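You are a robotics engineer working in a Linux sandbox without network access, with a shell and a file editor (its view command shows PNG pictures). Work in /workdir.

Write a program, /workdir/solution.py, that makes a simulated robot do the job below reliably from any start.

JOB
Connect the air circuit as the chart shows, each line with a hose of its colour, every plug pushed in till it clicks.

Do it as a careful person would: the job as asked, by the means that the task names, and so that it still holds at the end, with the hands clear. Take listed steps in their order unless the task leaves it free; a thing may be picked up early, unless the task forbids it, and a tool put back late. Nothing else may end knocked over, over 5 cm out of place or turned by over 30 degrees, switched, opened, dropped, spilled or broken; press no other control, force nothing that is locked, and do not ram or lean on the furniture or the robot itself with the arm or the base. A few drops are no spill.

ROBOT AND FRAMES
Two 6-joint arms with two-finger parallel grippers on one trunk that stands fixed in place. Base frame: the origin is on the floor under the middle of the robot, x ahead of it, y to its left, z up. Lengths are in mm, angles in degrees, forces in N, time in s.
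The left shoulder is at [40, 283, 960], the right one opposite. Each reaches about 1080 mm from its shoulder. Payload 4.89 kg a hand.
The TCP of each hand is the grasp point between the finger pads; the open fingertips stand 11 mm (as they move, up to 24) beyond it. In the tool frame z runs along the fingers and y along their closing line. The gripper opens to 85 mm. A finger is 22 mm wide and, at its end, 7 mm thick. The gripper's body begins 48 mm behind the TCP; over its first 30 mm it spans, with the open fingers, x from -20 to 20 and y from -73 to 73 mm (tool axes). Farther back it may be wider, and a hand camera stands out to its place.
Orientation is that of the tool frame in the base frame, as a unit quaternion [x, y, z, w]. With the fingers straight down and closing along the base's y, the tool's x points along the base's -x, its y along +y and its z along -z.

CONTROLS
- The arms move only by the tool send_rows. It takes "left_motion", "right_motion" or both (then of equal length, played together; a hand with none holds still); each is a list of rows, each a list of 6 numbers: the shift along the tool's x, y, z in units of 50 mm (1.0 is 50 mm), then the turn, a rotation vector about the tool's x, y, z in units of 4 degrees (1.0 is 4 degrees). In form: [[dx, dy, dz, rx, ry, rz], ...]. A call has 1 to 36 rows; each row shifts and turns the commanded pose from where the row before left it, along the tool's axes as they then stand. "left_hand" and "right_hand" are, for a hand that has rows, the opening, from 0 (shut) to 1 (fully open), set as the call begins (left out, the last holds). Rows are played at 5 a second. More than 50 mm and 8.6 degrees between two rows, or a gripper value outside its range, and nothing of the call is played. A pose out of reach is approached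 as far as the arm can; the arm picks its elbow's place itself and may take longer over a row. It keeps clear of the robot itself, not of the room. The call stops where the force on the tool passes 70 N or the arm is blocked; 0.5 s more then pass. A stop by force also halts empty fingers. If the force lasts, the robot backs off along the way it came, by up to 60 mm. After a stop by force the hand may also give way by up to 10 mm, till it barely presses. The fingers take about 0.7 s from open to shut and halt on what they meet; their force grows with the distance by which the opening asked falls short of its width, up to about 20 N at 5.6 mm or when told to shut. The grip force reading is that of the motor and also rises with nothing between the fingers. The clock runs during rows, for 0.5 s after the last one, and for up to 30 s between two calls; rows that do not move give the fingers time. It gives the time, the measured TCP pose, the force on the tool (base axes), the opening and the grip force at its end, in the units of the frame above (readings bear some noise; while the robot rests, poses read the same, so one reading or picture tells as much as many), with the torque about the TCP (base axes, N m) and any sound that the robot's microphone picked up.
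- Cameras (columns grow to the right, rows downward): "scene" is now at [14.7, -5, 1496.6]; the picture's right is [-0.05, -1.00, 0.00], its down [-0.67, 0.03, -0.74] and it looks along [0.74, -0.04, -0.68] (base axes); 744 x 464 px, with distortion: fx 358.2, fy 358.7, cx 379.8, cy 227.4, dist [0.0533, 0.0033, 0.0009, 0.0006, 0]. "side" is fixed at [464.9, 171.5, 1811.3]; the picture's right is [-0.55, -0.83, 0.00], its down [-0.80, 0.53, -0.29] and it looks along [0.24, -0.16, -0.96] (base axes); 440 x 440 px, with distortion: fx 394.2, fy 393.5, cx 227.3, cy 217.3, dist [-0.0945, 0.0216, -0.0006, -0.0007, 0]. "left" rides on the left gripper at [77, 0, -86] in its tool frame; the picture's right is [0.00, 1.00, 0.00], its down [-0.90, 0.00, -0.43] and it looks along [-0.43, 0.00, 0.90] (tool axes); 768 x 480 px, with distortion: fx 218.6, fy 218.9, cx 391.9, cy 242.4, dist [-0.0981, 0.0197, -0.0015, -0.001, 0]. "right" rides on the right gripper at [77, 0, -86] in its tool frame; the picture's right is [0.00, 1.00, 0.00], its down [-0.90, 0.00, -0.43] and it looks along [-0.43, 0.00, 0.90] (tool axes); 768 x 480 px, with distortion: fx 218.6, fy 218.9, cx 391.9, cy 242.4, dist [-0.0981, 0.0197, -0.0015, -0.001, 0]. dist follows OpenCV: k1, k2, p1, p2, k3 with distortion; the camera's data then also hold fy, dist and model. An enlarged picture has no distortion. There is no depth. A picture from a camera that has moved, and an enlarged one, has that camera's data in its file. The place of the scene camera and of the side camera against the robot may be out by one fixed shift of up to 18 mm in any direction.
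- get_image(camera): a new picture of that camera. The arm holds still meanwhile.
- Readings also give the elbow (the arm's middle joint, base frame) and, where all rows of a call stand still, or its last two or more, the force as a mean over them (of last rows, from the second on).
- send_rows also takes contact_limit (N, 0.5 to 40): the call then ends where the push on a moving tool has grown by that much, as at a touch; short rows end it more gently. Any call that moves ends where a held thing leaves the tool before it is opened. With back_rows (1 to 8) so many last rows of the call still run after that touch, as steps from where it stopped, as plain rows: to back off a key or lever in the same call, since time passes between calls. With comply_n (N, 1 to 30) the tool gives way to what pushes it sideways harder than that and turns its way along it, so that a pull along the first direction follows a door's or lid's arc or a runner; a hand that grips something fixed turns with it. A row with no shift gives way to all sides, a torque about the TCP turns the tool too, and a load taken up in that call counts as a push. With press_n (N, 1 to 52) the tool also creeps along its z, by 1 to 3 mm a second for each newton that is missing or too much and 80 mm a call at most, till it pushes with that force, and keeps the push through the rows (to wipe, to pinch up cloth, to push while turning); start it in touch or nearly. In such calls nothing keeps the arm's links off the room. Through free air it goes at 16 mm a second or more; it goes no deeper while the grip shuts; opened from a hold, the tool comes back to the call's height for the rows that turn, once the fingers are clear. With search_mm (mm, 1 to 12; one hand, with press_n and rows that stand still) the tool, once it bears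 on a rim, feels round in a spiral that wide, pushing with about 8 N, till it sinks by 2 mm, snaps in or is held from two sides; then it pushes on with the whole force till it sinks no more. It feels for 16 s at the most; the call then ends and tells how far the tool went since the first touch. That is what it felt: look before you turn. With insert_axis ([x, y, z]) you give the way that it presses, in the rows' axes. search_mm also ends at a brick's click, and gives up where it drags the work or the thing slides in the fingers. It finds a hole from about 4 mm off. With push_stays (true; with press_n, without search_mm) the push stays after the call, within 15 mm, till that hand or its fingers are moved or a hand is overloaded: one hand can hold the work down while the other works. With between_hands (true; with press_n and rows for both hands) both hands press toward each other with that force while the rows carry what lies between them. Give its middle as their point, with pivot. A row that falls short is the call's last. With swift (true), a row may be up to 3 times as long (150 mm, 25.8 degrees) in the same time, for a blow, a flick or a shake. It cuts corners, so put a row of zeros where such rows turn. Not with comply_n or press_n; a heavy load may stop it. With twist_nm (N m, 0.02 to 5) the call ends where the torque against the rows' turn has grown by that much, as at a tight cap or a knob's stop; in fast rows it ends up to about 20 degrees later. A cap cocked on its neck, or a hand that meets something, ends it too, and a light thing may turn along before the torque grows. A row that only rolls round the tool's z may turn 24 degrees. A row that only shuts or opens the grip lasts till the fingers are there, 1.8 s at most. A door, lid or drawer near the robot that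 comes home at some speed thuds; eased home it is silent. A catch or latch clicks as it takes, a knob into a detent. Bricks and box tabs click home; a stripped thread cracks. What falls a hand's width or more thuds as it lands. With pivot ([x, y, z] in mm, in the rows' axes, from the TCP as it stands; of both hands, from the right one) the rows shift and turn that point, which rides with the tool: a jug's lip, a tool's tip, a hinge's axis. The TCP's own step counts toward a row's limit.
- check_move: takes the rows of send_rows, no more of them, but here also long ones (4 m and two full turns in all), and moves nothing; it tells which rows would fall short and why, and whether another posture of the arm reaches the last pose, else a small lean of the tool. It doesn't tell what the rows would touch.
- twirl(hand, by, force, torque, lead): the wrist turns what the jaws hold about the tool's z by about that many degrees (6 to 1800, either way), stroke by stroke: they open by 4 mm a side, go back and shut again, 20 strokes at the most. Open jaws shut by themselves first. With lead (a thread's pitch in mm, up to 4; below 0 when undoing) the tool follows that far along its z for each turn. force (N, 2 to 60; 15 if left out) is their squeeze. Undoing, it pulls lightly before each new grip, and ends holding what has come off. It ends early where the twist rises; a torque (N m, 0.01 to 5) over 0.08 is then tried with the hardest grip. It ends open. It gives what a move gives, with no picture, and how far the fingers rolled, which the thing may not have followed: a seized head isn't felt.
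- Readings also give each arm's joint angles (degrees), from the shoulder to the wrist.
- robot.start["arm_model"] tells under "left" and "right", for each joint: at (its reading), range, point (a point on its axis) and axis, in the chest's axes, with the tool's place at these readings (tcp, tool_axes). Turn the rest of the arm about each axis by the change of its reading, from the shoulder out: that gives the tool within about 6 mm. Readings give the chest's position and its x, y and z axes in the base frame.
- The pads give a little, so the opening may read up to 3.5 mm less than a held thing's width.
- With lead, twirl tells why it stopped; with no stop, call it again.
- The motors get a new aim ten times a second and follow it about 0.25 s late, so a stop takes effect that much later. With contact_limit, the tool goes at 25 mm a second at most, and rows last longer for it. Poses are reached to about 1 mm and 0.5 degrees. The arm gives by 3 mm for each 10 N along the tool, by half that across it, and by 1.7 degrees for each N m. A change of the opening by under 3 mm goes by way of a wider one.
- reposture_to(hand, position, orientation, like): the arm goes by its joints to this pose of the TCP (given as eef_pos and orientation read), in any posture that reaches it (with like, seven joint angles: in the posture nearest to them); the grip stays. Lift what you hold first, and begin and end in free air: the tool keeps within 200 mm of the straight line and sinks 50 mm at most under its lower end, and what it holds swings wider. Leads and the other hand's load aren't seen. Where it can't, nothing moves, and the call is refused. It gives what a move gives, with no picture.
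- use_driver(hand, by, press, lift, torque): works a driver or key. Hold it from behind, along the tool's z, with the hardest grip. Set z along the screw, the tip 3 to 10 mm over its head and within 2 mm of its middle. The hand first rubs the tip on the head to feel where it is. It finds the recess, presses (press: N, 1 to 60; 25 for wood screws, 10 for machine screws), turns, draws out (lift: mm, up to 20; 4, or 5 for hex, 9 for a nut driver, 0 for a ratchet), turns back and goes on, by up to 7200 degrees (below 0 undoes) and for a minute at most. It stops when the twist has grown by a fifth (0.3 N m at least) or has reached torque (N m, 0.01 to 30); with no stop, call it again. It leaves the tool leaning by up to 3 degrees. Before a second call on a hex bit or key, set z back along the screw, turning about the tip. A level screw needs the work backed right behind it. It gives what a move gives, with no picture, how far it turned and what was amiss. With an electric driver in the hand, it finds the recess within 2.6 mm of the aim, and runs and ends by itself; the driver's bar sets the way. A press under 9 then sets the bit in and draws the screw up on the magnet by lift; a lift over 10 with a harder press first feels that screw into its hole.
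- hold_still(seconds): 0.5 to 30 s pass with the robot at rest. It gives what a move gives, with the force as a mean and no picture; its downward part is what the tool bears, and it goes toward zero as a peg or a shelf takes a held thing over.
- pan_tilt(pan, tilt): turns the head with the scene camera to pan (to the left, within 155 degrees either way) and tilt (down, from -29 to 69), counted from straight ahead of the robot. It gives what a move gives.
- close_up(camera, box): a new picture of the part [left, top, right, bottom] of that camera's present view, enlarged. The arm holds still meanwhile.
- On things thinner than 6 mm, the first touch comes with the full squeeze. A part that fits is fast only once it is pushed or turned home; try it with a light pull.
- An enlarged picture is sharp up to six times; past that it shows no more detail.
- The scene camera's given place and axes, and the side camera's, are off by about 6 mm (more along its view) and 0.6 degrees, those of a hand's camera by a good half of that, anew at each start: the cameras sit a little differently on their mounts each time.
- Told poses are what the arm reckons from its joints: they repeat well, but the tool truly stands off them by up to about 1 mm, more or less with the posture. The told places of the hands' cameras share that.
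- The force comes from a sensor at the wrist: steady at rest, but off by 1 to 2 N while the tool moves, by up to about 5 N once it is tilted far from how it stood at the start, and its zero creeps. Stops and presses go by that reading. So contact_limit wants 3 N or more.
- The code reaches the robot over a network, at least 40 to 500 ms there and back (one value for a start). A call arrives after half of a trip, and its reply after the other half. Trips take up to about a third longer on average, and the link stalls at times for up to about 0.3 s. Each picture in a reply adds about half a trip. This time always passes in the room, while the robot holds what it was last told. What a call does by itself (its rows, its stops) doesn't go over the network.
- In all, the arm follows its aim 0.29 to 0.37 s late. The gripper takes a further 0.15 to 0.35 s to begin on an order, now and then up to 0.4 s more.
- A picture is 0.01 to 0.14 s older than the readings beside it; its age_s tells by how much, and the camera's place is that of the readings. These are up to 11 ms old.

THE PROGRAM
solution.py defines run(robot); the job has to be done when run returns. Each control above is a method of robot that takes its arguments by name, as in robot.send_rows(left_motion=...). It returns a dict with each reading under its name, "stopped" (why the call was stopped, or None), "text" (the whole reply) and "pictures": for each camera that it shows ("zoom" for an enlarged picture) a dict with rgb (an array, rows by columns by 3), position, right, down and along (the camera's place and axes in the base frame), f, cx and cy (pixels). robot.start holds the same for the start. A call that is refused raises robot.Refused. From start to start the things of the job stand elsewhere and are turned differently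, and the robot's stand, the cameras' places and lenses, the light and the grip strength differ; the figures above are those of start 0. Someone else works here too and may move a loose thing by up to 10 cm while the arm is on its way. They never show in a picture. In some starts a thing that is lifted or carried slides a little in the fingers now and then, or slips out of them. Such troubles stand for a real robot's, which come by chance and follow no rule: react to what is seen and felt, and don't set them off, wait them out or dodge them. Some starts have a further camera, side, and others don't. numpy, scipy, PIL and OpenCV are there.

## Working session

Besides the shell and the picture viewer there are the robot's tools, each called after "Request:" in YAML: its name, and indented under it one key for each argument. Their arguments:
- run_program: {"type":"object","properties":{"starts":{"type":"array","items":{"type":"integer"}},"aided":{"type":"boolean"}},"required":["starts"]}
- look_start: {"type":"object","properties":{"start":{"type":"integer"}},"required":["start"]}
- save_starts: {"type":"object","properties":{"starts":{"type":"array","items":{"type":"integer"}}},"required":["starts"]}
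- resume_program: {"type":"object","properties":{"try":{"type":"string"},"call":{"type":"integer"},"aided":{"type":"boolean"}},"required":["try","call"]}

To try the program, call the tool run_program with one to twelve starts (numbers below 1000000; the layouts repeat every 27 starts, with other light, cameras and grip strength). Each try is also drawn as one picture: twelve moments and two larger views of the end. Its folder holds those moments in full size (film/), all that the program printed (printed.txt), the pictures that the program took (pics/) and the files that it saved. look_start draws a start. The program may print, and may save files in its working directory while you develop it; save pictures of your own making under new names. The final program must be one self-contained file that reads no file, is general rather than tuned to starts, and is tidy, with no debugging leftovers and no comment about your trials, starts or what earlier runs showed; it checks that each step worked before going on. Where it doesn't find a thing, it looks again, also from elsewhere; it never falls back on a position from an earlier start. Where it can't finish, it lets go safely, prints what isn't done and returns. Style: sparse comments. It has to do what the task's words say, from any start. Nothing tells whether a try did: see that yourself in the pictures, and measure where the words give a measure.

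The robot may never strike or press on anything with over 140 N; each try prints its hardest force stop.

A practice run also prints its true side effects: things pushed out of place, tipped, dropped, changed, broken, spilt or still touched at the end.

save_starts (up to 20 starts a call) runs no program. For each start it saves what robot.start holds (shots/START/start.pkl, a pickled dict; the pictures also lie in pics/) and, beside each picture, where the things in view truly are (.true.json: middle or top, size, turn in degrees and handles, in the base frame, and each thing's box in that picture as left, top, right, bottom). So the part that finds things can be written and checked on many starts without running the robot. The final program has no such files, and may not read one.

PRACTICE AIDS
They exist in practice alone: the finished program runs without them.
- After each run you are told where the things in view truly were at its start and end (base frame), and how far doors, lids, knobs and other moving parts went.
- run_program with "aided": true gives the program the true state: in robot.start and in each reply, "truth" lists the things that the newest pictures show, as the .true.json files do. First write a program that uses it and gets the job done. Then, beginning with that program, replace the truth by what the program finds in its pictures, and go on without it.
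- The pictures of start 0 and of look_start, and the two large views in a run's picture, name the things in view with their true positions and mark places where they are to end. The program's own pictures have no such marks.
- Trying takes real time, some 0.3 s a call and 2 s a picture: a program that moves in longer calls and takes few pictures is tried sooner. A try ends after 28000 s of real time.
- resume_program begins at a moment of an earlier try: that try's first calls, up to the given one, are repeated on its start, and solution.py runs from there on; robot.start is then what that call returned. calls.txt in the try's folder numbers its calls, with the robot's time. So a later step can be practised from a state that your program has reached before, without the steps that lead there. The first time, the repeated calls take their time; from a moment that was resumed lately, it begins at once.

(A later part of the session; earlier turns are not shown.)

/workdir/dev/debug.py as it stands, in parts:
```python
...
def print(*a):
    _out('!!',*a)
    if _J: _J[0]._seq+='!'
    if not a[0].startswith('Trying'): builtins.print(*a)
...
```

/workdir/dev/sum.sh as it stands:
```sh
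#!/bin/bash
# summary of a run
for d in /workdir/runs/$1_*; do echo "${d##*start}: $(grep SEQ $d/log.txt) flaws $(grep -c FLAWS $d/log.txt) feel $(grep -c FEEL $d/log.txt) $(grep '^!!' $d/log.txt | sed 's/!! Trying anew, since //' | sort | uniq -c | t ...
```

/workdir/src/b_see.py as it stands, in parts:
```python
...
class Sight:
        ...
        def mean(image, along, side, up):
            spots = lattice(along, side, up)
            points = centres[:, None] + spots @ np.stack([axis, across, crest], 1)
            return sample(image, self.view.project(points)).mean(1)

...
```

Request:
run_program:
  starts: [302401,326702,351003,375304,399605,423906,448207,472508,496809,521111,545413,569715]

```text
start 302401: the program ran to its end; ended at 627 s after 284 calls; force stops 0; side effects: none; picture: runs/017_start302401/film.png
truly, at the start (base frame, mm): air hose middle [624.0, -177.0, 744.0]; hose plug middle [625.0, -4.0, 747.0], turned -1.0 degrees; hose plug middle [621.0, -351.0, 747.0], turned 179.0 degrees; air hose middle [752.0, 273.0, 744.0]; hose plug middle [724.0, 443.0, 747.0], turned 15.0 degrees; hose plug middle [745.0, 101.0, 747.0], turned 171.0 degrees; air hose middle [820.0, 164.0, 744.0]; hose plug middle [833.0, 337.0, 747.0], turned -5.0 degrees; hose plug middle [804.0, -9.0, 747.0], turned 175.0 degrees; air hose middle [730.0, 210.0, 744.0]; hose plug middle [762.0, 381.0, 747.0], turned -12.0 degrees; hose plug middle [706.0, 38.0, 747.0], turned 170.0 degrees; air hose middle [696.0, -237.0, 744.0]; hose plug middle [719.0, -65.0, 747.0], turned -8.0 degrees; hose plug middle [671.0, -409.0, 747.0], turned 172.0 degrees
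truly, at the end (base frame, mm): air hose middle [752.0, 14.0, 767.0]; hose plug middle [842.0, 80.0, 778.0], turned -90.0 degrees; hose plug middle [842.0, -50.0, 777.0], turned -90.0 degrees; air hose middle [751.0, 183.0, 770.0]; hose plug middle [842.0, 249.0, 778.0], turned -89.0 degrees; hose plug middle [842.0, 120.0, 778.0], turned -90.0 degrees; air hose middle [769.0, 99.0, 769.0]; hose plug middle [843.0, 210.0, 778.0], turned -90.0 degrees; hose plug middle [842.0, -10.0, 778.0], turned -91.0 degrees; air hose middle [752.0, -154.0, 768.0]; hose plug middle [842.0, -90.0, 778.0], turned -90.0 degrees; hose plug middle [842.0, -220.0, 778.0], turned -90.0 degrees; air hose middle [761.0, -225.0, 767.0]; hose plug middle [842.0, -130.0, 778.0], turned -90.0 degrees; hose plug middle [842.0, -320.0, 778.0], turned -90.0 degrees

start 326702: the program ran to its end; ended at 797 s after 304 calls; force stops 0; side effects: none; picture: runs/017_start326702/film.png
truly, at the start (base frame, mm): air hose middle [799.0, -297.0, 744.0]; hose plug middle [774.0, -126.0, 747.0], turned 8.0 degrees; hose plug middle [822.0, -469.0, 747.0], turned -172.0 degrees; air hose middle [638.0, 139.0, 744.0]; hose plug middle [618.0, 311.0, 747.0], turned 7.0 degrees; hose plug middle [661.0, -33.0, 747.0], turned -173.0 degrees; air hose middle [843.0, 268.0, 744.0]; hose plug middle [873.0, 439.0, 747.0], turned -10.0 degrees; hose plug middle [810.0, 98.0, 747.0], turned 170.0 degrees; air hose middle [697.0, 252.0, 744.0]; hose plug middle [700.0, 426.0, 747.0], turned -1.0 degrees; hose plug middle [697.0, 79.0, 747.0], turned 179.0 degrees; air hose middle [634.0, -139.0, 744.0]; hose plug middle [620.0, 34.0, 747.0], turned 4.0 degrees; hose plug middle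 [646.0, -312.0, 747.0], turned -176.0 degrees
truly, at the end (base frame, mm): air hose middle [752.0, 234.0, 769.0]; hose plug middle [842.0, 300.0, 778.0], turned -90.0 degrees; hose plug middle [842.0, 170.0, 778.0], turned -89.0 degrees; air hose middle [751.0, 63.0, 769.0]; hose plug middle [843.0, 130.0, 778.0], turned -90.0 degrees; hose plug middle [842.0, 0.0, 778.0], turned -90.0 degrees; air hose middle [769.0, 149.0, 770.0]; hose plug middle [843.0, 260.0, 778.0], turned -90.0 degrees; hose plug middle [842.0, 40.0, 778.0], turned -91.0 degrees; air hose middle [760.0, -175.0, 771.0]; hose plug middle [842.0, -80.0, 778.0], turned -90.0 degrees; hose plug middle [842.0, -270.0, 778.0], turned -90.0 degrees; air hose middle [752.0, -105.0, 766.0]; hose plug middle [842.0, -40.0, 778.0], turned -90.0 degrees; hose plug middle [842.0, -170.0, 778.0], turned -90.0 degrees

start 351003: the program ran to its end; ended at 855 s after 335 calls; force stops 0; side effects: none; picture: runs/017_start351003/film.png
truly, at the start (base frame, mm): air hose middle [704.0, -279.0, 744.0]; hose plug middle [698.0, -106.0, 749.0], turned -1.0 degrees; hose plug middle [699.0, -452.0, 747.0], turned 178.0 degrees; air hose middle [654.0, 139.0, 744.0]; hose plug middle [669.0, 312.0, 747.0], turned -4.0 degrees; hose plug middle [642.0, -34.0, 747.0], turned 176.0 degrees; air hose middle [854.0, 313.0, 744.0]; hose plug middle [889.0, 483.0, 747.0], turned -12.0 degrees; hose plug middle [816.0, 143.0, 747.0], turned 168.0 degrees; air hose middle [734.0, 150.0, 744.0]; hose plug middle [719.0, 318.0, 747.0], turned -6.0 degrees; hose plug middle [813.0, 2.0, 747.0], turned -141.0 degrees; air hose middle [709.0, -123.0, 744.0]; hose plug middle [667.0, 45.0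, 747.0], turned 10.0 degrees; hose plug middle [760.0, -289.0, 747.0], turned -162.0 degrees
truly, at the end (base frame, mm): air hose middle [752.0, 64.0, 769.0]; hose plug middle [842.0, 130.0, 778.0], turned -90.0 degrees; hose plug middle [842.0, 0.0, 778.0], turned -90.0 degrees; air hose middle [752.0, 234.0, 767.0]; hose plug middle [842.0, 299.0, 778.0], turned -90.0 degrees; hose plug middle [843.0, 170.0, 778.0], turned -90.0 degrees; air hose middle [769.0, 149.0, 768.0]; hose plug middle [842.0, 259.0, 778.0], turned -89.0 degrees; hose plug middle [842.0, 40.0, 778.0], turned -91.0 degrees; air hose middle [751.0, -105.0, 772.0]; hose plug middle [842.0, -40.0, 778.0], turned -90.0 degrees; hose plug middle [842.0, -170.0, 778.0], turned -90.0 degrees; air hose middle [759.0, -176.0, 771.0]; hose plug middle [842.0, -80.0, 778.0], turned 92.0 degrees; hose plug middle [842.0, -270.0, 778.0], turned 98.0 degrees

start 375304: the program ran to its end; ended at 794 s after 321 calls; force stops 0; side effects: none; picture: runs/017_start375304/film.png
truly, at the start (base frame, mm): air hose middle [754.0, -242.0, 744.0]; hose plug middle [747.0, -68.0, 747.0], turned 2.0 degrees; hose plug middle [757.0, -415.0, 747.0], turned -178.0 degrees; air hose middle [685.0, 81.0, 744.0]; hose plug middle [703.0, 254.0, 747.0], turned -5.0 degrees; hose plug middle [670.0, -92.0, 747.0], turned 175.0 degrees; air hose middle [853.0, 235.0, 744.0]; hose plug middle [827.0, 406.0, 747.0], turned 8.0 degrees; hose plug middle [877.0, 63.0, 747.0], turned -172.0 degrees; air hose middle [802.0, 126.0, 744.0]; hose plug middle [765.0, 296.0, 747.0], turned 13.0 degrees; hose plug middle [841.0, -42.0, 747.0], turned -167.0 degrees; air hose middle [790.0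, -211.0, 744.0]; hose plug middle [785.0, -37.0, 747.0], turned 1.0 degrees; hose plug middle [793.0, -384.0, 747.0], turned -179.0 degrees
truly, at the end (base frame, mm): air hose middle [802.0, 13.0, 767.0]; hose plug middle [892.0, 80.0, 778.0], turned -90.0 degrees; hose plug middle [892.0, -50.0, 778.0], turned -90.0 degrees; air hose middle [802.0, 183.0, 768.0]; hose plug middle [892.0, 250.0, 778.0], turned -90.0 degrees; hose plug middle [892.0, 119.0, 778.0], turned -89.0 degrees; air hose middle [819.0, 99.0, 768.0]; hose plug middle [893.0, 210.0, 778.0], turned -90.0 degrees; hose plug middle [892.0, -10.0, 778.0], turned -90.0 degrees; air hose middle [802.0, -155.0, 766.0]; hose plug middle [892.0, -90.0, 777.0], turned -90.0 degrees; hose plug middle [892.0, -220.0, 778.0], turned -90.0 degrees; air hose middle [811.0, -224.0, 768.0]; hose plug middle [892.0, -130.0, 778.0], turned -90.0 degrees; hose plug middle [892.0, -320.0, 778.0], turned -91.0 degrees

start 399605: the program ran to its end; ended at 630 s after 249 calls; force stops 0; side effects: none; picture: runs/017_start399605/film.png
truly, at the start (base frame, mm): air hose middle [807.0, -365.0, 744.0]; hose plug middle [819.0, -192.0, 747.0], turned -5.0 degrees; hose plug middle [792.0, -538.0, 747.0], turned 176.0 degrees; air hose middle [632.0, 150.0, 745.0]; hose plug middle [647.0, 323.0, 747.0], turned -4.0 degrees; hose plug middle [600.0, -19.0, 748.0], turned 160.0 degrees; air hose middle [820.0, 73.0, 744.0]; hose plug middle [826.0, 247.0, 747.0], turned -3.0 degrees; hose plug middle [811.0, -100.0, 747.0], turned 178.0 degrees; air hose middle [625.0, 69.0, 744.0]; hose plug middle [622.0, 243.0, 747.0], turned 2.0 degrees; hose plug middle [634.0, -104.0, 747.0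], turned -179.0 degrees; air hose middle [648.0, -209.0, 744.0]; hose plug middle [675.0, -38.0, 747.0], turned -10.0 degrees; hose plug middle [617.0, -380.0, 747.0], turned 170.0 degrees
truly, at the end (base frame, mm): air hose middle [752.0, -36.0, 770.0]; hose plug middle [842.0, 30.0, 778.0], turned -90.0 degrees; hose plug middle [842.0, -100.0, 778.0], turned -90.0 degrees; air hose middle [751.0, 134.0, 770.0]; hose plug middle [842.0, 200.0, 778.0], turned -90.0 degrees; hose plug middle [842.0, 70.0, 778.0], turned -90.0 degrees; air hose middle [769.0, 50.0, 769.0]; hose plug middle [842.0, 160.0, 778.0], turned -89.0 degrees; hose plug middle [842.0, -60.0, 778.0], turned -91.0 degrees; air hose middle [752.0, -205.0, 766.0]; hose plug middle [842.0, -140.0, 778.0], turned -90.0 degrees; hose plug middle [842.0, -270.0, 778.0], turned -90.0 degrees; air hose middle [761.0, -275.0, 770.0]; hose plug middle [842.0, -180.0, 778.0], turned -90.0 degrees; hose plug middle [842.0, -370.0, 778.0], turned -90.0 degrees

start 423906: the program ran to its end; ended at 778 s after 334 calls; force stops 0; side effects: none; picture: runs/017_start423906/film.png
truly, at the start (base frame, mm): air hose middle [856.0, -402.0, 744.0]; hose plug middle [853.0, -229.0, 747.0], turned 0.0 degrees; hose plug middle [856.0, -576.0, 747.0], turned -179.0 degrees; air hose middle [692.0, 111.0, 744.0]; hose plug middle [716.0, 283.0, 747.0], turned -7.0 degrees; hose plug middle [672.0, -62.0, 747.0], turned 173.0 degrees; air hose middle [869.0, 123.0, 744.0]; hose plug middle [850.0, 295.0, 747.0], turned 7.0 degrees; hose plug middle [885.0, -50.0, 747.0], turned -174.0 degrees; air hose middle [865.0, 22.0, 744.0]; hose plug middle [846.0, 195.0, 747.0], turned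 9.0 degrees; hose plug middle [883.0, -151.0, 747.0], turned -175.0 degrees; air hose middle [838.0, -250.0, 744.0]; hose plug middle [829.0, -76.0, 747.0], turned 3.0 degrees; hose plug middle [845.0, -423.0, 747.0], turned -177.0 degrees
truly, at the end (base frame, mm): air hose middle [802.0, 133.0, 769.0]; hose plug middle [892.0, 200.0, 778.0], turned -90.0 degrees; hose plug middle [892.0, 70.0, 778.0], turned -90.0 degrees; air hose middle [803.0, -36.0, 764.0]; hose plug middle [892.0, 30.0, 778.0], turned -90.0 degrees; hose plug middle [892.0, -100.0, 778.0], turned -90.0 degrees; air hose middle [819.0, 50.0, 770.0]; hose plug middle [893.0, 160.0, 778.0], turned -90.0 degrees; hose plug middle [892.0, -60.0, 778.0], turned -90.0 degrees; air hose middle [802.0, -205.0, 772.0]; hose plug middle [892.0, -140.0, 778.0], turned -91.0 degrees; hose plug middle [892.0, -270.0, 778.0], turned -89.0 degrees; air hose middle [810.0, -275.0, 767.0]; hose plug middle [892.0, -180.0, 777.0], turned -90.0 degrees; hose plug middle [892.0, -370.0, 778.0], turned -90.0 degrees

start 448207: the program ran to its end; ended at 852 s after 361 calls; force stops 0; side effects: none; picture: runs/017_start448207/film.png
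truly, at the start (base frame, mm): air hose middle [789.0, -380.0, 744.0]; hose plug middle [785.0, -206.0, 747.0], turned 1.0 degrees; hose plug middle [789.0, -553.0, 747.0], turned -179.0 degrees; air hose middle [695.0, 108.0, 744.0]; hose plug middle [678.0, 280.0, 747.0], turned 6.0 degrees; hose plug middle [714.0, -65.0, 747.0], turned -174.0 degrees; air hose middle [789.0, 236.0, 744.0]; hose plug middle [761.0, 407.0, 747.0], turned 10.0 degrees; hose plug middle [815.0, 65.0, 747.0], turned -169.0 degrees; air hose middle [812.0, 122.0, 744.0]; hose plug middle [837.0, 293.0, 747.0], turned -8.0 degrees; hose plug middle [790.0, -50.0, 747.0], turned 172.0 degrees; air hose middle [711.0, -291.0, 744.0]; hose plug middle [753.0, -123.0, 747.0], turned -14.0 degrees; hose plug middle [667.0, -459.0, 747.0], turned 166.0 degrees
truly, at the end (base frame, mm): air hose middle [752.0, 13.0, 770.0]; hose plug middle [842.0, 80.0, 778.0], turned -90.0 degrees; hose plug middle [842.0, -50.0, 778.0], turned -90.0 degrees; air hose middle [753.0, 184.0, 764.0]; hose plug middle [842.0, 250.0, 778.0], turned -90.0 degrees; hose plug middle [842.0, 120.0, 778.0], turned -90.0 degrees; air hose middle [768.0, 100.0, 770.0]; hose plug middle [843.0, 210.0, 778.0], turned -90.0 degrees; hose plug middle [842.0, -10.0, 778.0], turned -91.0 degrees; air hose middle [751.0, -156.0, 769.0]; hose plug middle [841.0, -90.0, 779.0], turned -91.0 degrees; hose plug middle [842.0, -220.0, 778.0], turned -90.0 degrees; air hose middle [761.0, -225.0, 768.0]; hose plug middle [842.0, -130.0, 778.0], turned -89.0 degrees; hose plug middle [842.0, -320.0, 778.0], turned -90.0 degrees

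start 472508: the program ran to its end; ended at 811 s after 309 calls; force stops 0; side effects: none; picture: runs/017_start472508/film.png
truly, at the start (base frame, mm): air hose middle [755.0, -313.0, 744.0]; hose plug middle [703.0, -147.0, 747.0], turned 17.0 degrees; hose plug middle [803.0, -479.0, 747.0], turned -163.0 degrees; air hose middle [609.0, 135.0, 744.0]; hose plug middle [608.0, 309.0, 747.0], turned 1.0 degrees; hose plug middle [612.0, -38.0, 747.0], turned -179.0 degrees; air hose middle [785.0, 158.0, 744.0]; hose plug middle [761.0, 330.0, 747.0], turned 7.0 degrees; hose plug middle [805.0, -14.0, 747.0], turned -173.0 degrees; air hose middle [711.0, 279.0, 744.0]; hose plug middle [701.0, 452.0, 747.0], turned 4.0 degrees; hose plug middle [725.0, 106.0, 747.0], turned -176.0 degrees; air hose middle [730.0, -150.0, 744.0]; hose plug middle [688.0, 18.0, 747.0], turned 14.0 degrees; hose plug middle [769.0, -319.0, 747.0], turned -166.0 degrees
truly, at the end (base frame, mm): air hose middle [752.0, 64.0, 767.0]; hose plug middle [842.0, 130.0, 777.0], turned -90.0 degrees; hose plug middle [843.0, 0.0, 778.0], turned -90.0 degrees; air hose middle [752.0, 234.0, 768.0]; hose plug middle [843.0, 300.0, 778.0], turned -90.0 degrees; hose plug middle [842.0, 170.0, 778.0], turned -91.0 degrees; air hose middle [769.0, 149.0, 767.0]; hose plug middle [843.0, 260.0, 778.0], turned -90.0 degrees; hose plug middle [842.0, 40.0, 777.0], turned -91.0 degrees; air hose middle [752.0, -105.0, 765.0]; hose plug middle [842.0, -40.0, 778.0], turned -90.0 degrees; hose plug middle [842.0, -170.0, 778.0], turned -91.0 degrees; air hose middle [760.0, -175.0, 769.0]; hose plug middle [842.0, -80.0, 778.0], turned -90.0 degrees; hose plug middle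 [842.0, -270.0, 778.0], turned -90.0 degrees

start 496809: the program ran to its end; ended at 750 s after 324 calls; force stops 0; side effects: none; picture: runs/017_start496809/film.png
truly, at the start (base frame, mm): air hose middle [793.0, -285.0, 745.0]; hose plug middle [812.0, -113.0, 747.0], turned -10.0 degrees; hose plug middle [792.0, -458.0, 747.0], turned -178.0 degrees; air hose middle [639.0, 162.0, 744.0]; hose plug middle [611.0, 333.0, 747.0], turned 10.0 degrees; hose plug middle [669.0, -9.0, 747.0], turned -170.0 degrees; air hose middle [751.0, 322.0, 744.0]; hose plug middle [753.0, 495.0, 747.0], turned -1.0 degrees; hose plug middle [745.0, 149.0, 747.0], turned 179.0 degrees; air hose middle [831.0, 192.0, 744.0]; hose plug middle [838.0, 366.0, 747.0], turned -2.0 degrees; hose plug middle [827.0, 19.0, 747.0], turned 178.0 degrees; air hose middle [830.0, -243.0, 744.0]; hose plug middle [789.0, -75.0, 747.0], turned 9.0 degrees; hose plug middle [868.0, -412.0, 747.0], turned -168.0 degrees
truly, at the end (base frame, mm): air hose middle [752.0, 284.0, 769.0]; hose plug middle [843.0, 350.0, 778.0], turned -90.0 degrees; hose plug middle [842.0, 220.0, 778.0], turned -90.0 degrees; air hose middle [752.0, 114.0, 768.0]; hose plug middle [843.0, 180.0, 778.0], turned -90.0 degrees; hose plug middle [843.0, 50.0, 778.0], turned -90.0 degrees; air hose middle [769.0, 199.0, 769.0]; hose plug middle [842.0, 310.0, 778.0], turned -90.0 degrees; hose plug middle [842.0, 90.0, 778.0], turned -90.0 degrees; air hose middle [751.0, -55.0, 775.0]; hose plug middle [842.0, 10.0, 778.0], turned 90.0 degrees; hose plug middle [842.0, -120.0, 778.0], turned 90.0 degrees; air hose middle [760.0, -125.0, 769.0]; hose plug middle [842.0, -31.0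, 778.0], turned -89.0 degrees; hose plug middle [842.0, -220.0, 778.0], turned -90.0 degrees

start 521111: the program ran to its end; ended at 804 s after 315 calls; force stops 0; side effects: none; picture: runs/017_start521111/film.png
truly, at the start (base frame, mm): air hose middle [752.0, -210.0, 744.0]; hose plug middle [726.0, -39.0, 747.0], turned 8.0 degrees; hose plug middle [775.0, -382.0, 747.0], turned -172.0 degrees; air hose middle [647.0, 239.0, 744.0]; hose plug middle [623.0, 411.0, 747.0], turned 8.0 degrees; hose plug middle [674.0, 68.0, 747.0], turned -172.0 degrees; air hose middle [773.0, 344.0, 746.0]; hose plug middle [672.0, 482.0, 747.0], turned 45.0 degrees; hose plug middle [826.0, 183.0, 747.0], turned -171.0 degrees; air hose middle [765.0, 422.0, 744.0]; hose plug middle [780.0, 593.0, 747.0], turned 1.0 degrees; hose plug middle [771.0, 251.0, 747.0], turned -167.0 degrees; air hose middle [801.0, -92.0, 744.0]; hose plug middle [827.0, 80.0, 747.0], turned -9.0 degrees; hose plug middle [772.0, -263.0, 747.0], turned 171.0 degrees
truly, at the end (base frame, mm): air hose middle [752.0, 334.0, 769.0]; hose plug middle [843.0, 400.0, 778.0], turned -90.0 degrees; hose plug middle [842.0, 270.0, 778.0], turned -90.0 degrees; air hose middle [752.0, 164.0, 771.0]; hose plug middle [843.0, 230.0, 778.0], turned -87.0 degrees; hose plug middle [842.0, 100.0, 778.0], turned -89.0 degrees; air hose middle [769.0, 249.0, 768.0]; hose plug middle [843.0, 360.0, 778.0], turned -90.0 degrees; hose plug middle [842.0, 140.0, 778.0], turned -90.0 degrees; air hose middle [751.0, -2.0, 771.0]; hose plug middle [843.0, 60.0, 778.0], turned -90.0 degrees; hose plug middle [842.0, -70.0, 778.0], turned -91.0 degrees; air hose middle [761.0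, -75.0, 769.0]; hose plug middle [842.0, 20.0, 778.0], turned -89.0 degrees; hose plug middle [842.0, -170.0, 778.0], turned -90.0 degrees

start 545413: the program ran to its end; ended at 552 s after 250 calls; force stops 0; side effects: none; picture: runs/017_start545413/film.png
truly, at the start (base frame, mm): air hose middle [657.0, -122.0, 744.0]; hose plug middle [615.0, 46.0, 747.0], turned 14.0 degrees; hose plug middle [696.0, -292.0, 747.0], turned -166.0 degrees; air hose middle [663.0, 222.0, 744.0]; hose plug middle [671.0, 396.0, 747.0], turned -2.0 degrees; hose plug middle [658.0, 49.0, 747.0], turned 178.0 degrees; air hose middle [841.0, 409.0, 744.0]; hose plug middle [873.0, 579.0, 747.0], turned -11.0 degrees; hose plug middle [807.0, 239.0, 747.0], turned 169.0 degrees; air hose middle [738.0, 298.0, 744.0]; hose plug middle [800.0, 460.0, 747.0], turned -22.0 degrees; hose plug middle [693.0, 131.0, 747.0], turned 168.0 degrees; air hose middle [746.0, -162.0, 744.0]; hose plug middle [746.0, 12.0, 747.0], turned -1.0 degrees; hose plug middle [743.0, -335.0, 747.0], turned 179.0 degrees
truly, at the end (base frame, mm): air hose middle [752.0, 164.0, 768.0]; hose plug middle [842.0, 230.0, 778.0], turned -90.0 degrees; hose plug middle [842.0, 99.0, 778.0], turned -90.0 degrees; air hose middle [751.0, 334.0, 767.0]; hose plug middle [842.0, 400.0, 778.0], turned -90.0 degrees; hose plug middle [843.0, 270.0, 778.0], turned -90.0 degrees; air hose middle [769.0, 249.0, 768.0]; hose plug middle [843.0, 360.0, 778.0], turned -90.0 degrees; hose plug middle [842.0, 140.0, 778.0], turned -90.0 degrees; air hose middle [752.0, -6.0, 768.0]; hose plug middle [842.0, 60.0, 778.0], turned -90.0 degrees; hose plug middle [842.0, -70.0, 778.0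], turned -90.0 degrees; air hose middle [761.0, -74.0, 768.0]; hose plug middle [843.0, 20.0, 778.0], turned -90.0 degrees; hose plug middle [842.0, -170.0, 778.0], turned -90.0 degrees

start 569715: the program ran to its end; ended at 1121 s after 386 calls; force stops 0; side effects: none; picture: runs/017_start569715/film.png
truly, at the start (base frame, mm): air hose middle [818.0, -241.0, 744.0]; hose plug middle [792.0, -69.0, 747.0], turned 8.0 degrees; hose plug middle [841.0, -413.0, 747.0], turned -172.0 degrees; air hose middle [693.0, 316.0, 744.0]; hose plug middle [737.0, 484.0, 747.0], turned -14.0 degrees; hose plug middle [653.0, 147.0, 747.0], turned 166.0 degrees; air hose middle [775.0, 199.0, 744.0]; hose plug middle [764.0, 372.0, 747.0], turned 3.0 degrees; hose plug middle [784.0, 25.0, 747.0], turned -177.0 degrees; air hose middle [809.0, 281.0, 744.0]; hose plug middle [827.0, 453.0, 747.0], turned -5.0 degrees; hose plug middle [795.0, 108.0, 747.0], turned 175.0 degrees; air hose middle [735.0, -217.0, 744.0]; hose plug middle [720.0, -44.0, 747.0], turned 4.0 degrees; hose plug middle [747.0, -390.0, 747.0], turned -176.0 degrees
truly, at the end (base frame, mm): air hose middle [752.0, 64.0, 765.0]; hose plug middle [841.0, 130.0, 778.0], turned -90.0 degrees; hose plug middle [842.0, 0.0, 778.0], turned -90.0 degrees; air hose middle [752.0, 232.0, 765.0]; hose plug middle [843.0, 299.0, 778.0], turned -89.0 degrees; hose plug middle [842.0, 170.0, 778.0], turned -90.0 degrees; air hose middle [768.0, 150.0, 774.0]; hose plug middle [842.0, 259.0, 777.0], turned 87.0 degrees; hose plug middle [842.0, 40.0, 777.0], turned 96.0 degrees; air hose middle [759.0, -177.0, 774.0]; hose plug middle [842.0, -80.0, 778.0], turned -91.0 degrees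; hose plug middle [841.0, -270.0, 778.0], turned -89.0 degrees; air hose middle [752.0, -105.0, 769.0]; hose plug middle [842.0, -40.0, 778.0], turned -90.0 degrees; hose plug middle [842.0, -170.0, 778.0], turned -90.0 degrees
```

```bash
cd /workdir && dev/sum.sh 017 | cut -c1-220; for s in 448207 569715; do echo == $s; grep -E "MOVE connect|push |FEEL|seat|heard|!!" runs/017_start$s/log.txt | cut -c1-150; done; cat runs/017_*/printed.txt
```

```text
302401: [627] SEQ CCCgCsCCCCCC flaws 0 feel 1  
326702: [796] SEQ CCsCCsCCCsCsCC flaws 0 feel 2  
351003: [854] SEQ shCCssCCCCsCCCC flaws 0 feel 2  
375304: [794] SEQ hCCssCCCCsCgCCC flaws 0 feel 2  
399605: [630] SEQ CCCCCCCCCC flaws 0 feel 1  
423906: [778] SEQ ssCChCCsCCCCsCC flaws 0 feel 1  
448207: [852] SEQ sCCCgCsCgChsCCCgC flaws 0 feel 2  
472508: [811] SEQ ssCCCCsCCsCCCC flaws 0 feel 2  
496809: [750] SEQ hCChhCCCCCCC!sCC flaws 0 feel 0  1 the left hand does not reach its place.; 
521111: [804] SEQ shCsCCgCCCCCCC flaws 0 feel 0  
545413: [552] SEQ CCCCCCCCCC flaws 0 feel 1  
569715: [1121] SEQ ssCCsCChCCCCsssssCC flaws 0 feel 1  
== 448207
[110] MOVE connect left blue plug [] [-177.  348.] 97.0 -> 0 cost 16
[147]   push True F [-8.1  4.3  1.5] X -15.0
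[155] MOVE connect left blue plug [0] [-160.   59.] -93.0 -> 2 cost 20
[194]   push True F [-9.2  4.6  2.5] X -15.2
[202] MOVE connect left yellow plug [] [-72.  72.] 90.0 -> 1 cost 119
[244]   push True F [-14.    2.1   5.6] X -15.9
[287] MOVE connect right yellow plug [1] [-172.   22.] -93.0 -> 4 cost 16
      send_rows stopped in row 5 (right hand): it sank and bears again, or is held from two sides; the com ['heard: snap'] [[-1.8, -0.4, 0.0]]
[330]   FEEL True [-1.8 -0.4  0. ] e the first touch: [6.7, 0.3, 0.8]
heard: snap
[383] MOVE connect right blue plug [] [ -75. -144.] 87.0 -> 3 cost 156
[428]   push True F [-10.3  -1.9   0.9] X -15.6
[470] MOVE connect right blue plug [3] [-168. -107.] -92.0 -> 5 cost 20
[510]   push True F [-10.5  -0.4   1.2] X -15.3
[607] MOVE connect right red plug [] [-197.  -70.] 94.0 -> 7 cost 18
[644]   push True F [-10.2  -1.    1.6] X -15.5
[652] MOVE connect right red plug [7] [-196. -305.] -103.0 -> 9 cost 19
[685]   push True F [-13.5  -2.4   1.5] X -15.4
[693] MOVE connect right red plug [] [-181.   -3.] -80.0 -> 8 cost 22
[732]   push True F [-14.4  -0.4   3.8] X -15.9
[778] MOVE connect right red plug [8] [-225.   49.] 99.0 -> 6 cost 22
      send_rows stopped in row 5 (right hand): it sank and bears again, or is held from two sides; the com ['heard: snap'] [[-0.5, 0.3, 0.4]]
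[820]   FEEL True [-0.5  0.3  0.4] e the first touch: [5.2, 0.1, 0.3]
heard: snap
[834]   seat 0 -15.75
[834]   seat 1 -16.0
[834]   seat 2 -15.75
[834]   seat 3 -15.75
[838]   seat 4 -16.5
[838]   seat 5 -16.0
[838]   seat 6 -16.5
[838]   seat 7 -17.25
[848]   seat 8 -16.75
[848]   seat 9 -16.0
== 569715
[186] MOVE connect left blue plug [] [-201.  172.] -104.0 -> 2 cost 22
[232]   push True F [-13.4   1.2   1.9] X -16.1
[241] MOVE connect left blue plug [2] [-136.  453.] 81.0 -> 0 cost 18
[287]   push True F [-7.3 -0.7 -0.2] X -15.4
[354] MOVE connect left blue plug [] [-136.   38.] -73.0 -> 5 cost 48
[398]   push True F [-9.9 -0.8 -1.7] X -15.7
[407] MOVE connect left blue plug [5] [-197.  269.] 107.0 -> 3 cost 22
[455]   push True F [-7.1 -3.3  0.1] X -15.8
[516] MOVE connect right red plug [] [-132.  -29.] 93.0 -> 6 cost 12
[562]   push True F [-9.2 -0.5  3.1] X -15.1
[571] MOVE connect right red plug [6] [-140. -282.] -83.0 -> 8 cost 18
      send_rows stopped in row 5 (right hand): it sank and bears again, or is held from two sides; the com ['heard: snap'] [[-2.3, 0.1, 2.3]]
[614]   FEEL True [-2.3  0.1  2.3] first touch: [7.0, -0.1, 0.9]
heard: snap
[622] MOVE connect left yellow plug [] [-209. -157.] 88.0 -> 1 cost 87
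[691]   push True F [-19.4   2.6   3.1] X -17.8
[700] MOVE connect left yellow plug [1] [-233.   55.] -118.0 -> 4 cost 22
[742]   push True F [-11.1   0.4   0.6] X -16.1
[985] MOVE connect right red plug [] [-179.  -35.] 59.0 -> 7 cost 17
[1029]   push True F [-9.4  0.5  2.6] X -14.7
[1038] MOVE connect right red plug [7] [-191. -312.] -104.0 -> 9 cost 19
[1085]   push True F [-8.8  0.2  2.2] X -16.1
[1100]   seat 0 -15.75
[1100]   seat 1 -16.5
[1100]   seat 2 -16.25
[1100]   seat 3 -17.25
[1104]   seat 4 -16.5
[1104]   seat 5 -15.75
[1104]   seat 6 -15.25
[1104]   seat 7 -15.25
[1116]   seat 8 -16.0
[1116]   seat 9 -17.25
```

View /workdir/runs/017_start569715/film.png

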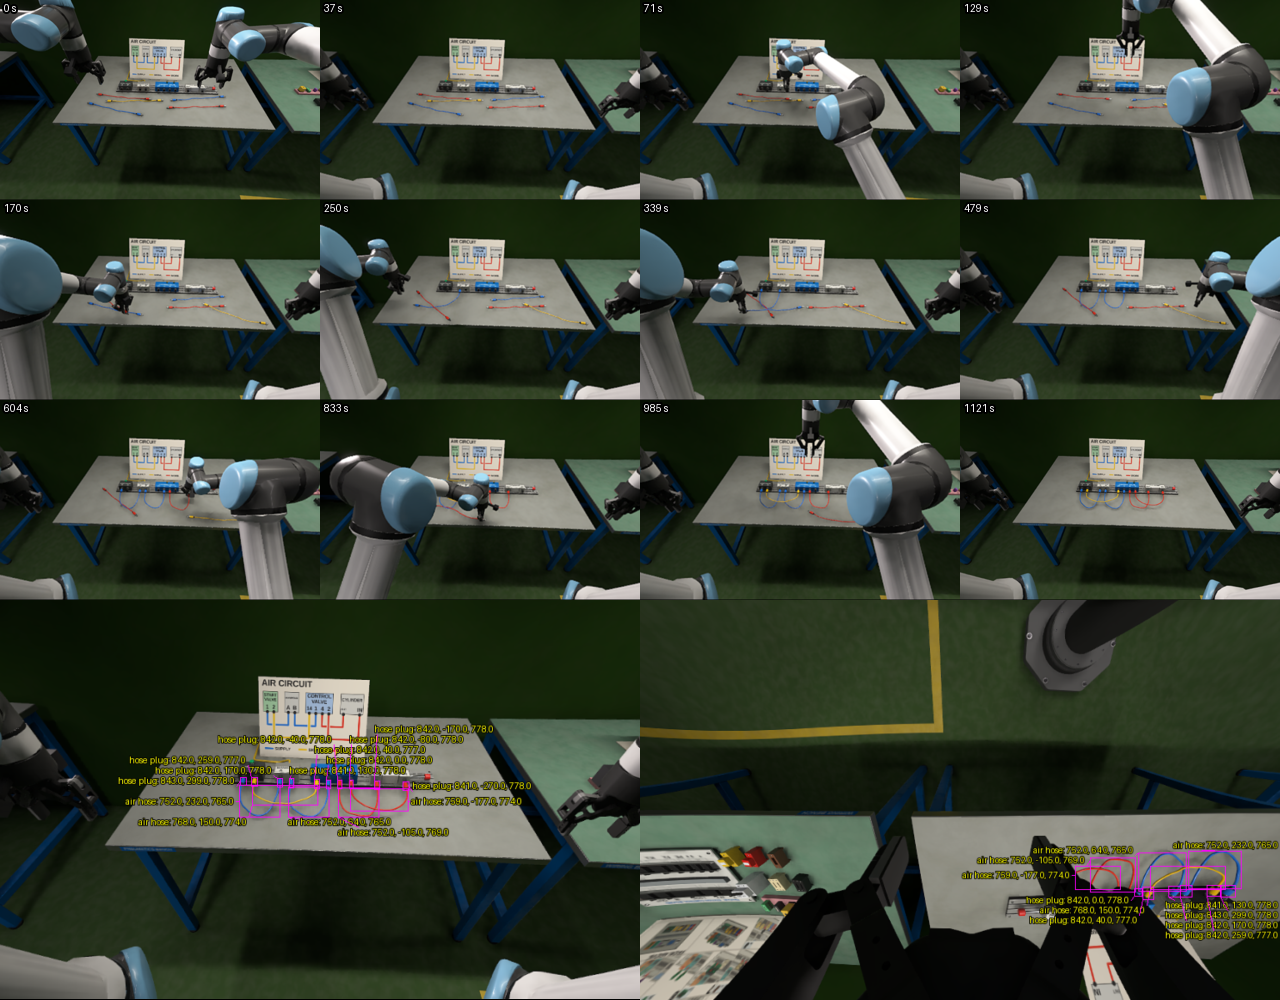

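```bash
cd /workdir && python3 - <<'E'
import glob,re
import numpy as np
rows=[];feel=[]
for f in sorted(glob.glob('runs/01[5-7]_*/log.txt')):
    P={};S={};port=None;second={}
    for l in open(f):
        m=re.search(r'MOVE connect (\w+) \w+ plug \[(.*?)\].*-> (\d+)',l)
        if m: port=int(m[3]); second[port]=bool(m[2])
        m=re.search(r'push True F \[(.*?)\] X (\S+)',l)
        if m: P[port]=(float(m[1].split()[0]),float(m[2]))
        if 'FEEL True' in l: P[port]=None
        m=re.search(r'seat (\d) (-\S+)',l)
        if m: S[int(m[1])]=float(m[2])
    for p in S:
        if P.get(p): rows.append((*P[p],S[p],second[p],p))
        elif p in P: feel.append(S[p])
R=np.array(rows,float); print(len(R),R.mean(0),R.std(0)); print(np.corrcoef(R.T).round(2))
for lo,hi in ((-30,-14),(-14,-11),(-11,-9),(-9,-7),(-7,0)):
    k=(R[:,0]>lo)&(R[:,0]<=hi); print(lo,hi,k.sum(),R[k,2].mean().round(2),R[k,2].std().round(2),R[k,2].min())
print('feel',len(feel),np.mean(feel),np.std(feel),min(feel))
print(np.unique(R[:,2],return_counts=True))
E
ls runs/017_start569715/*.jpg | tail -4
```

```text
314 [-11.11974522 -15.64649682 -16.04140127   0.46496815   4.50955414] [2.47073159 0.69808917 0.42824923 0.49877126 2.8533539 ]
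[[ 1.    0.7   0.3   0.13  0.01]
 [ 0.7   1.    0.49  0.14  0.03]
 [ 0.3   0.49  1.    0.25 -0.05]
 [ 0.13  0.14  0.25  1.   -0.01]
 [ 0.01  0.03 -0.05 -0.01  1.  ]]
-30 -14 40 -16.4 0.34 -17.25
-14 -11 104 -16.06 0.31 -17.0
-11 -9 107 -15.94 0.4 -17.25
-9 -7 62 -15.96 0.56 -17.25
-7 0 1 -16.25 0.0 -16.25
feel 36 -15.902777777777779 0.8085433098793269 -17.5
(array([-17.25, -17.  , -16.75, -16.5 , -16.25, -16.  , -15.75, -15.5 ,
       -15.25, -15.  , -13.  ]), array([ 4,  5, 14, 36, 66, 77, 76, 27,  6,  2,  1]))
runs/017_start569715/h19_1071.jpg
runs/017_start569715/h19_1100.jpg
runs/017_start569715/h19_1104.jpg
runs/017_start569715/h19_1116.jpg
```

```bash
cd /workdir && cat dev/exp1.py | head -60; ls runs | head -30; head -c 700 shots/0/pics/*scene.true.json 2>/dev/null || ls shots/0 shots/0/*; for d in runs/00[1-6]_*; do echo $d $(wc -l < $d/printed.txt); done; tail -30 runs/017_start569715/calls.txt
```

```text
def top_sight(job, arm, height=520):
    point = job.rail.world([-120, 20, height - PORT_HEIGHT]) + tool_axes(0.) @ (HOLD - arm.lens.pos)
    while arm.slack(point, 0.) < 20:
        point -= 10 * heading(arm.pan(point))
    job.travel(arm, stance(point, 0), rest=3)
    strips = np.linspace(BENCH[2], BENCH[3], 4)
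    view = mosaic([arm.look(job.rail.world(lattice([BENCH[0] - 10, 60], [a, b], [-PORT_HEIGHT, 10]))) for a, b in zip(strips, strips[1:])])
    _log(job, 'top', job.rail.local(view.pos))
    return Sight(view, job.rail)

def both(job):
    job.survey()
    a=[(h.colour[0],[job.rail.local(e.pos)[:2].round() for e in h.ends]) for h in job.hoses]
    job.trace(top_sight(job, job.arms[0]))
    _log(job,'scene',a); _log(job,'top  ',[(h.colour[0],[job.rail.local(e.pos)[:2].round() for e in h.ends]) for h in job.hoses])
    job.park(job.arms[0])

def snap(job,name):
    v=job.scene_close_up(job.seen_rail.world(lattice([-280,0],[-560,600],[-38,150])))
    cv2.imwrite(name+'.png',v.rgb[:,:,::-1])

def run(robot):
    job = Job(robot)
    job.prepare()
    both(job)
    done=[]
    for n,lift in enumerate((70,110,150)):
        P=Planner(job,job.hoses); best=None
        for h in job.hoses:
            for i in range(24,38):
                point=np.r_[h.line[i,:2],job.rail.table+5]; yaw=yaw_of(h.line[i+3]-h.line[i-3])
                c=P.crowding(point[None],yaw[None],0,HOSE_OPENING,P.loose(h,5.*i+20))[0]+abs(i-30)+100*h.covered+500*any(np.linalg.norm(point-d)<80 for d in done)
                if best is None or c<best[0]: best=(c,h,point,yaw)
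        c,h,point,yaw=best
        side=1 if point[1]>0 else -1
        arm=job.arms[0 if side>0 else 1]
        yaw=(wrap(yaw*2+180*side*0)/2); yaw=yaw if yaw*side<0 else yaw-180*side
        goal=stance(job.rail.world([[-215,400*side,-31],[-120,470*side,-31],[-220,0,-31]][n]),[-90*side,-130*side,-90*side][n])
        m=Move(0,arm,h,None,stance(point,yaw),goal=goal); _move(job,m,P)
        try:
            job.take(m,P)
            up=arm.stance+stance(UP*lift,0)
            job.carry(m,up); snap(job,f'lift{n}a')
            job.carry(m,goal+stance(UP*lift,0)); snap(job,f'lift{n}b')
            arm.try_move(goal,step=8,contact_limit=6)
        except Trouble as e: print(e)
        job.let_go(arm,m.opening); job.park(arm); done.append(goal[:3])
        both(job)
    for n,force in enumerate((3,6)):
        P=Planner(job,job.hoses)
        plugs=sorted([(abs(job.rail.local(e.at(70))-[-140,0,0])@[3,.5,0],k,e,h) for k,(e,h) in enumerate((e,h) for h in job.hoses for e in h.ends)])
        _,_,e,h=plugs[0]
        arm=job.arms[0 if e.pos[1]>0 else 1]
        m=Move(0,arm,h,e,stance(e.pos,arm.unwind(e.pos,e.yaw)[0]),goal=stance(e.at(70),e.yaw)); _move(job,m,P)
        try:
            top=job.overlook(arm,m.grasp,24)
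            job.check_room=lambda *a:None
            g,_=job.aim_at_plug(m,top)
002_start1
004_start0
005_start0
006_start0
007_start0
008_start0
008_start1
008_start2
009_start11
009_start14
009_start21
009_start23
009_start26
009_start3
009_start5
009_start9
010_start0
011_start2
011_start26
012_start0
012_start10
012_start18
012_start20
012_start24
012_start26
012_start6
012_start9
013_start20
013_start6
014_start0
{"time_s": 0.0, "things": [{"name": "air hose", "centre": [772.0, -179.0, 744.0], "corners": [[726.0, -322.0, 748.0], [817.0, -36.0, 747.0], [817.0, -36.0, 747.0], [726.0, -322.0, 748.0]], "top_z": 749.0, "box": [381, 226, 481, 245]}, {"name": "hose plug", "centre": [825.0, -13.0, 747.0], "size": [15.0, 14.0, 49.0], "yaw": -19.0, "tilt": 90, "foot_top_z": [740.0, 754.0], "box": [365, 222, 381, 228]}, {"name": "hose plug", "centre": [719.0, -344.0, 747.0], "size": [15.0, 14.0, 49.0], "yaw": 163.0, "tilt": 88, "foot_top_z": [740.0, 755.0], "box": [480, 243, 499, 249]}, {"name": "air hose", "centre": [768.0, 283.0, 745.0], "corners": [[736.0, 137.0, 748.0], [778.0, 432.0, 747.0], [778.0, 432.0,runs/002_start1
runs/004_start0 6
runs/005_start0 27
runs/006_start0 27
357 1038.8 s close_up
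358 1039.4 s close_up
359 1040.0 s close_up
360 1046.9 s send_rows
361 1047.4 s close_up
362 1050.5 s send_rows
363 1052.4 s send_rows
364 1052.8 s close_up
365 1057.1 s send_rows
366 1059.8 s send_rows
367 1060.2 s close_up
368 1070.8 s send_rows
369 1071.2 s close_up
370 1073.7 s send_rows
371 1075.5 s send_rows
372 1077.4 s send_rows
373 1079.2 s send_rows
374 1081.9 s send_rows
375 1085.0 s send_rows
376 1088.2 s send_rows
377 1090.3 s send_rows
378 1094.2 s send_rows
379 1099.8 s send_rows
380 1100.3 s close_up
381 1104.4 s send_rows
382 1104.8 s close_up
383 1110.1 s send_rows
384 1115.8 s send_rows
385 1116.2 s close_up
386 1120.6 s send_rowsbash: runs/002_start1/printed.txt: No such file or directory
```

```bash
cd /workdir && cat > solution.py <<'E'
import numpy as np
from scipy.spatial.transform import Rotation
def run(robot):
    last=robot.start
    def go(d,**k):
        nonlocal last
        R=Rotation.from_quat(last['right_orientation']).as_matrix()
        last=robot.send_rows(right_motion=[list(np.array([d,0,0])@R/50)+[0,0,0]]+[[0]*6]*3,**k)
        h=[l for l in last['text'].splitlines() if l.startswith('heard')]
        print(f"{d:+.1f} x {last['right_eef_pos'][0]:.1f} F {last['right_force'][0]:.1f}",*h)
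        return h
    def truth():
        r=robot.get_image(camera='right')
        print('   truth',[t['centre'] for t in r['truth'] if 'plug' in t['name'] and abs(t['centre'][1]+270)<10])
    go(0); truth(); go(3)
    for i in range(20):
        if go(0.6): truth()
        if last['right_force'][0]<-22: break
    truth()
    for i in range(22):
        if go(-0.6): truth(); break
        if i%4==3: truth()
E
```

```text
(no output)
```

Request:
resume_program:
  try: "017_start569715"
  call: 374
  aided: true

```text
start 569715: the program ran to its end; ended at 1170 s after 52 calls; force stops 0; side effects: air red hose3 b is still touched; picture: runs/018_start569715/film.png
truly, at the start (base frame, mm): air hose middle [818.0, -241.0, 744.0]; hose plug middle [792.0, -69.0, 747.0], turned 8.0 degrees; hose plug middle [841.0, -413.0, 747.0], turned -172.0 degrees; air hose middle [693.0, 316.0, 744.0]; hose plug middle [737.0, 484.0, 747.0], turned -14.0 degrees; hose plug middle [653.0, 147.0, 747.0], turned 166.0 degrees; air hose middle [775.0, 199.0, 744.0]; hose plug middle [764.0, 372.0, 747.0], turned 3.0 degrees; hose plug middle [784.0, 25.0, 747.0], turned -177.0 degrees; air hose middle [809.0, 281.0, 744.0]; hose plug middle [827.0, 453.0, 747.0], turned -5.0 degrees; hose plug middle [795.0, 108.0, 747.0], turned 175.0 degrees; air hose middle [735.0, -217.0, 744.0]; hose plug middle [720.0, -44.0, 747.0], turned 4.0 degrees; hose plug middle [747.0, -390.0, 747.0], turned -176.0 degrees
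truly, at the end (base frame, mm): air hose middle [752.0, 64.0, 765.0]; hose plug middle [841.0, 130.0, 778.0], turned -90.0 degrees; hose plug middle [842.0, 0.0, 778.0], turned -90.0 degrees; air hose middle [752.0, 232.0, 765.0]; hose plug middle [843.0, 299.0, 778.0], turned -89.0 degrees; hose plug middle [842.0, 170.0, 778.0], turned -90.0 degrees; air hose middle [768.0, 150.0, 774.0]; hose plug middle [842.0, 259.0, 777.0], turned 87.0 degrees; hose plug middle [842.0, 40.0, 777.0], turned 96.0 degrees; air hose middle [757.0, -177.0, 773.0]; hose plug middle [842.0, -80.0, 778.0], turned -90.0 degrees; hose plug middle [836.0, -271.0, 778.0], turned -90.0 degrees; air hose middle [752.0, -105.0, 769.0]; hose plug middle [842.0, -40.0, 778.0], turned -90.0 degrees; hose plug middle [842.0, -170.0, 778.0], turned -90.0 degrees; chart middle [1124.0, 67.0, 873.0], turned -91.0 degrees
+0.0 x 823.4 F -2.6
   truth [[833.0, -270.0, 779.0]]
+3.0 x 826.1 F -2.8
+0.6 x 826.5 F -4.7
+0.6 x 826.6 F -4.3
+0.6 x 827.3 F -6.1
+0.6 x 827.3 F -6.2
+0.6 x 827.7 F -7.0
+0.6 x 827.8 F -7.5
+0.6 x 828.3 F -9.0
+0.6 x 828.6 F -10.1
+0.6 x 828.7 F -10.7
+0.6 x 830.5 F -8.5
+0.6 x 830.9 F -9.1
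+0.6 x 831.0 F -8.8
+0.6 x 831.7 F -9.1 heard: snap
   truth [[841.0, -270.0, 778.0]]
+0.6 x 832.9 F -9.4
+0.6 x 833.4 F -9.2
+0.6 x 833.4 F -10.7
+0.6 x 833.5 F -14.2
+0.6 x 833.6 F -14.4
+0.6 x 833.8 F -16.7
+0.6 x 833.9 F -17.0
   truth [[842.0, -270.0, 778.0]]
-0.6 x 833.9 F -16.8
-0.6 x 833.9 F -14.7
-0.6 x 833.8 F -11.4
-0.6 x 833.8 F -11.4
   truth [[842.0, -270.0, 778.0]]
-0.6 x 833.8 F -7.1
-0.6 x 833.8 F -7.2
-0.6 x 833.7 F -3.9
-0.6 x 833.6 F -1.0
   truth [[842.0, -270.0, 778.0]]
-0.6 x 833.6 F -1.0
-0.6 x 833.5 F 2.5
-0.6 x 833.5 F 1.8
-0.6 x 833.4 F 5.4
   truth [[842.0, -270.0, 778.0]]
-0.6 x 833.4 F 5.3
-0.6 x 833.0 F 6.9
-0.6 x 832.7 F 7.2
-0.6 x 831.7 F 7.0
   truth [[841.0, -271.0, 778.0]]
-0.6 x 831.7 F 7.0
-0.6 x 830.4 F 7.3
-0.6 x 830.4 F 6.8
-0.6 x 828.2 F 2.9
   truth [[837.0, -271.0, 778.0]]
-0.6 x 827.7 F 2.7
-0.6 x 826.9 F 2.1
```

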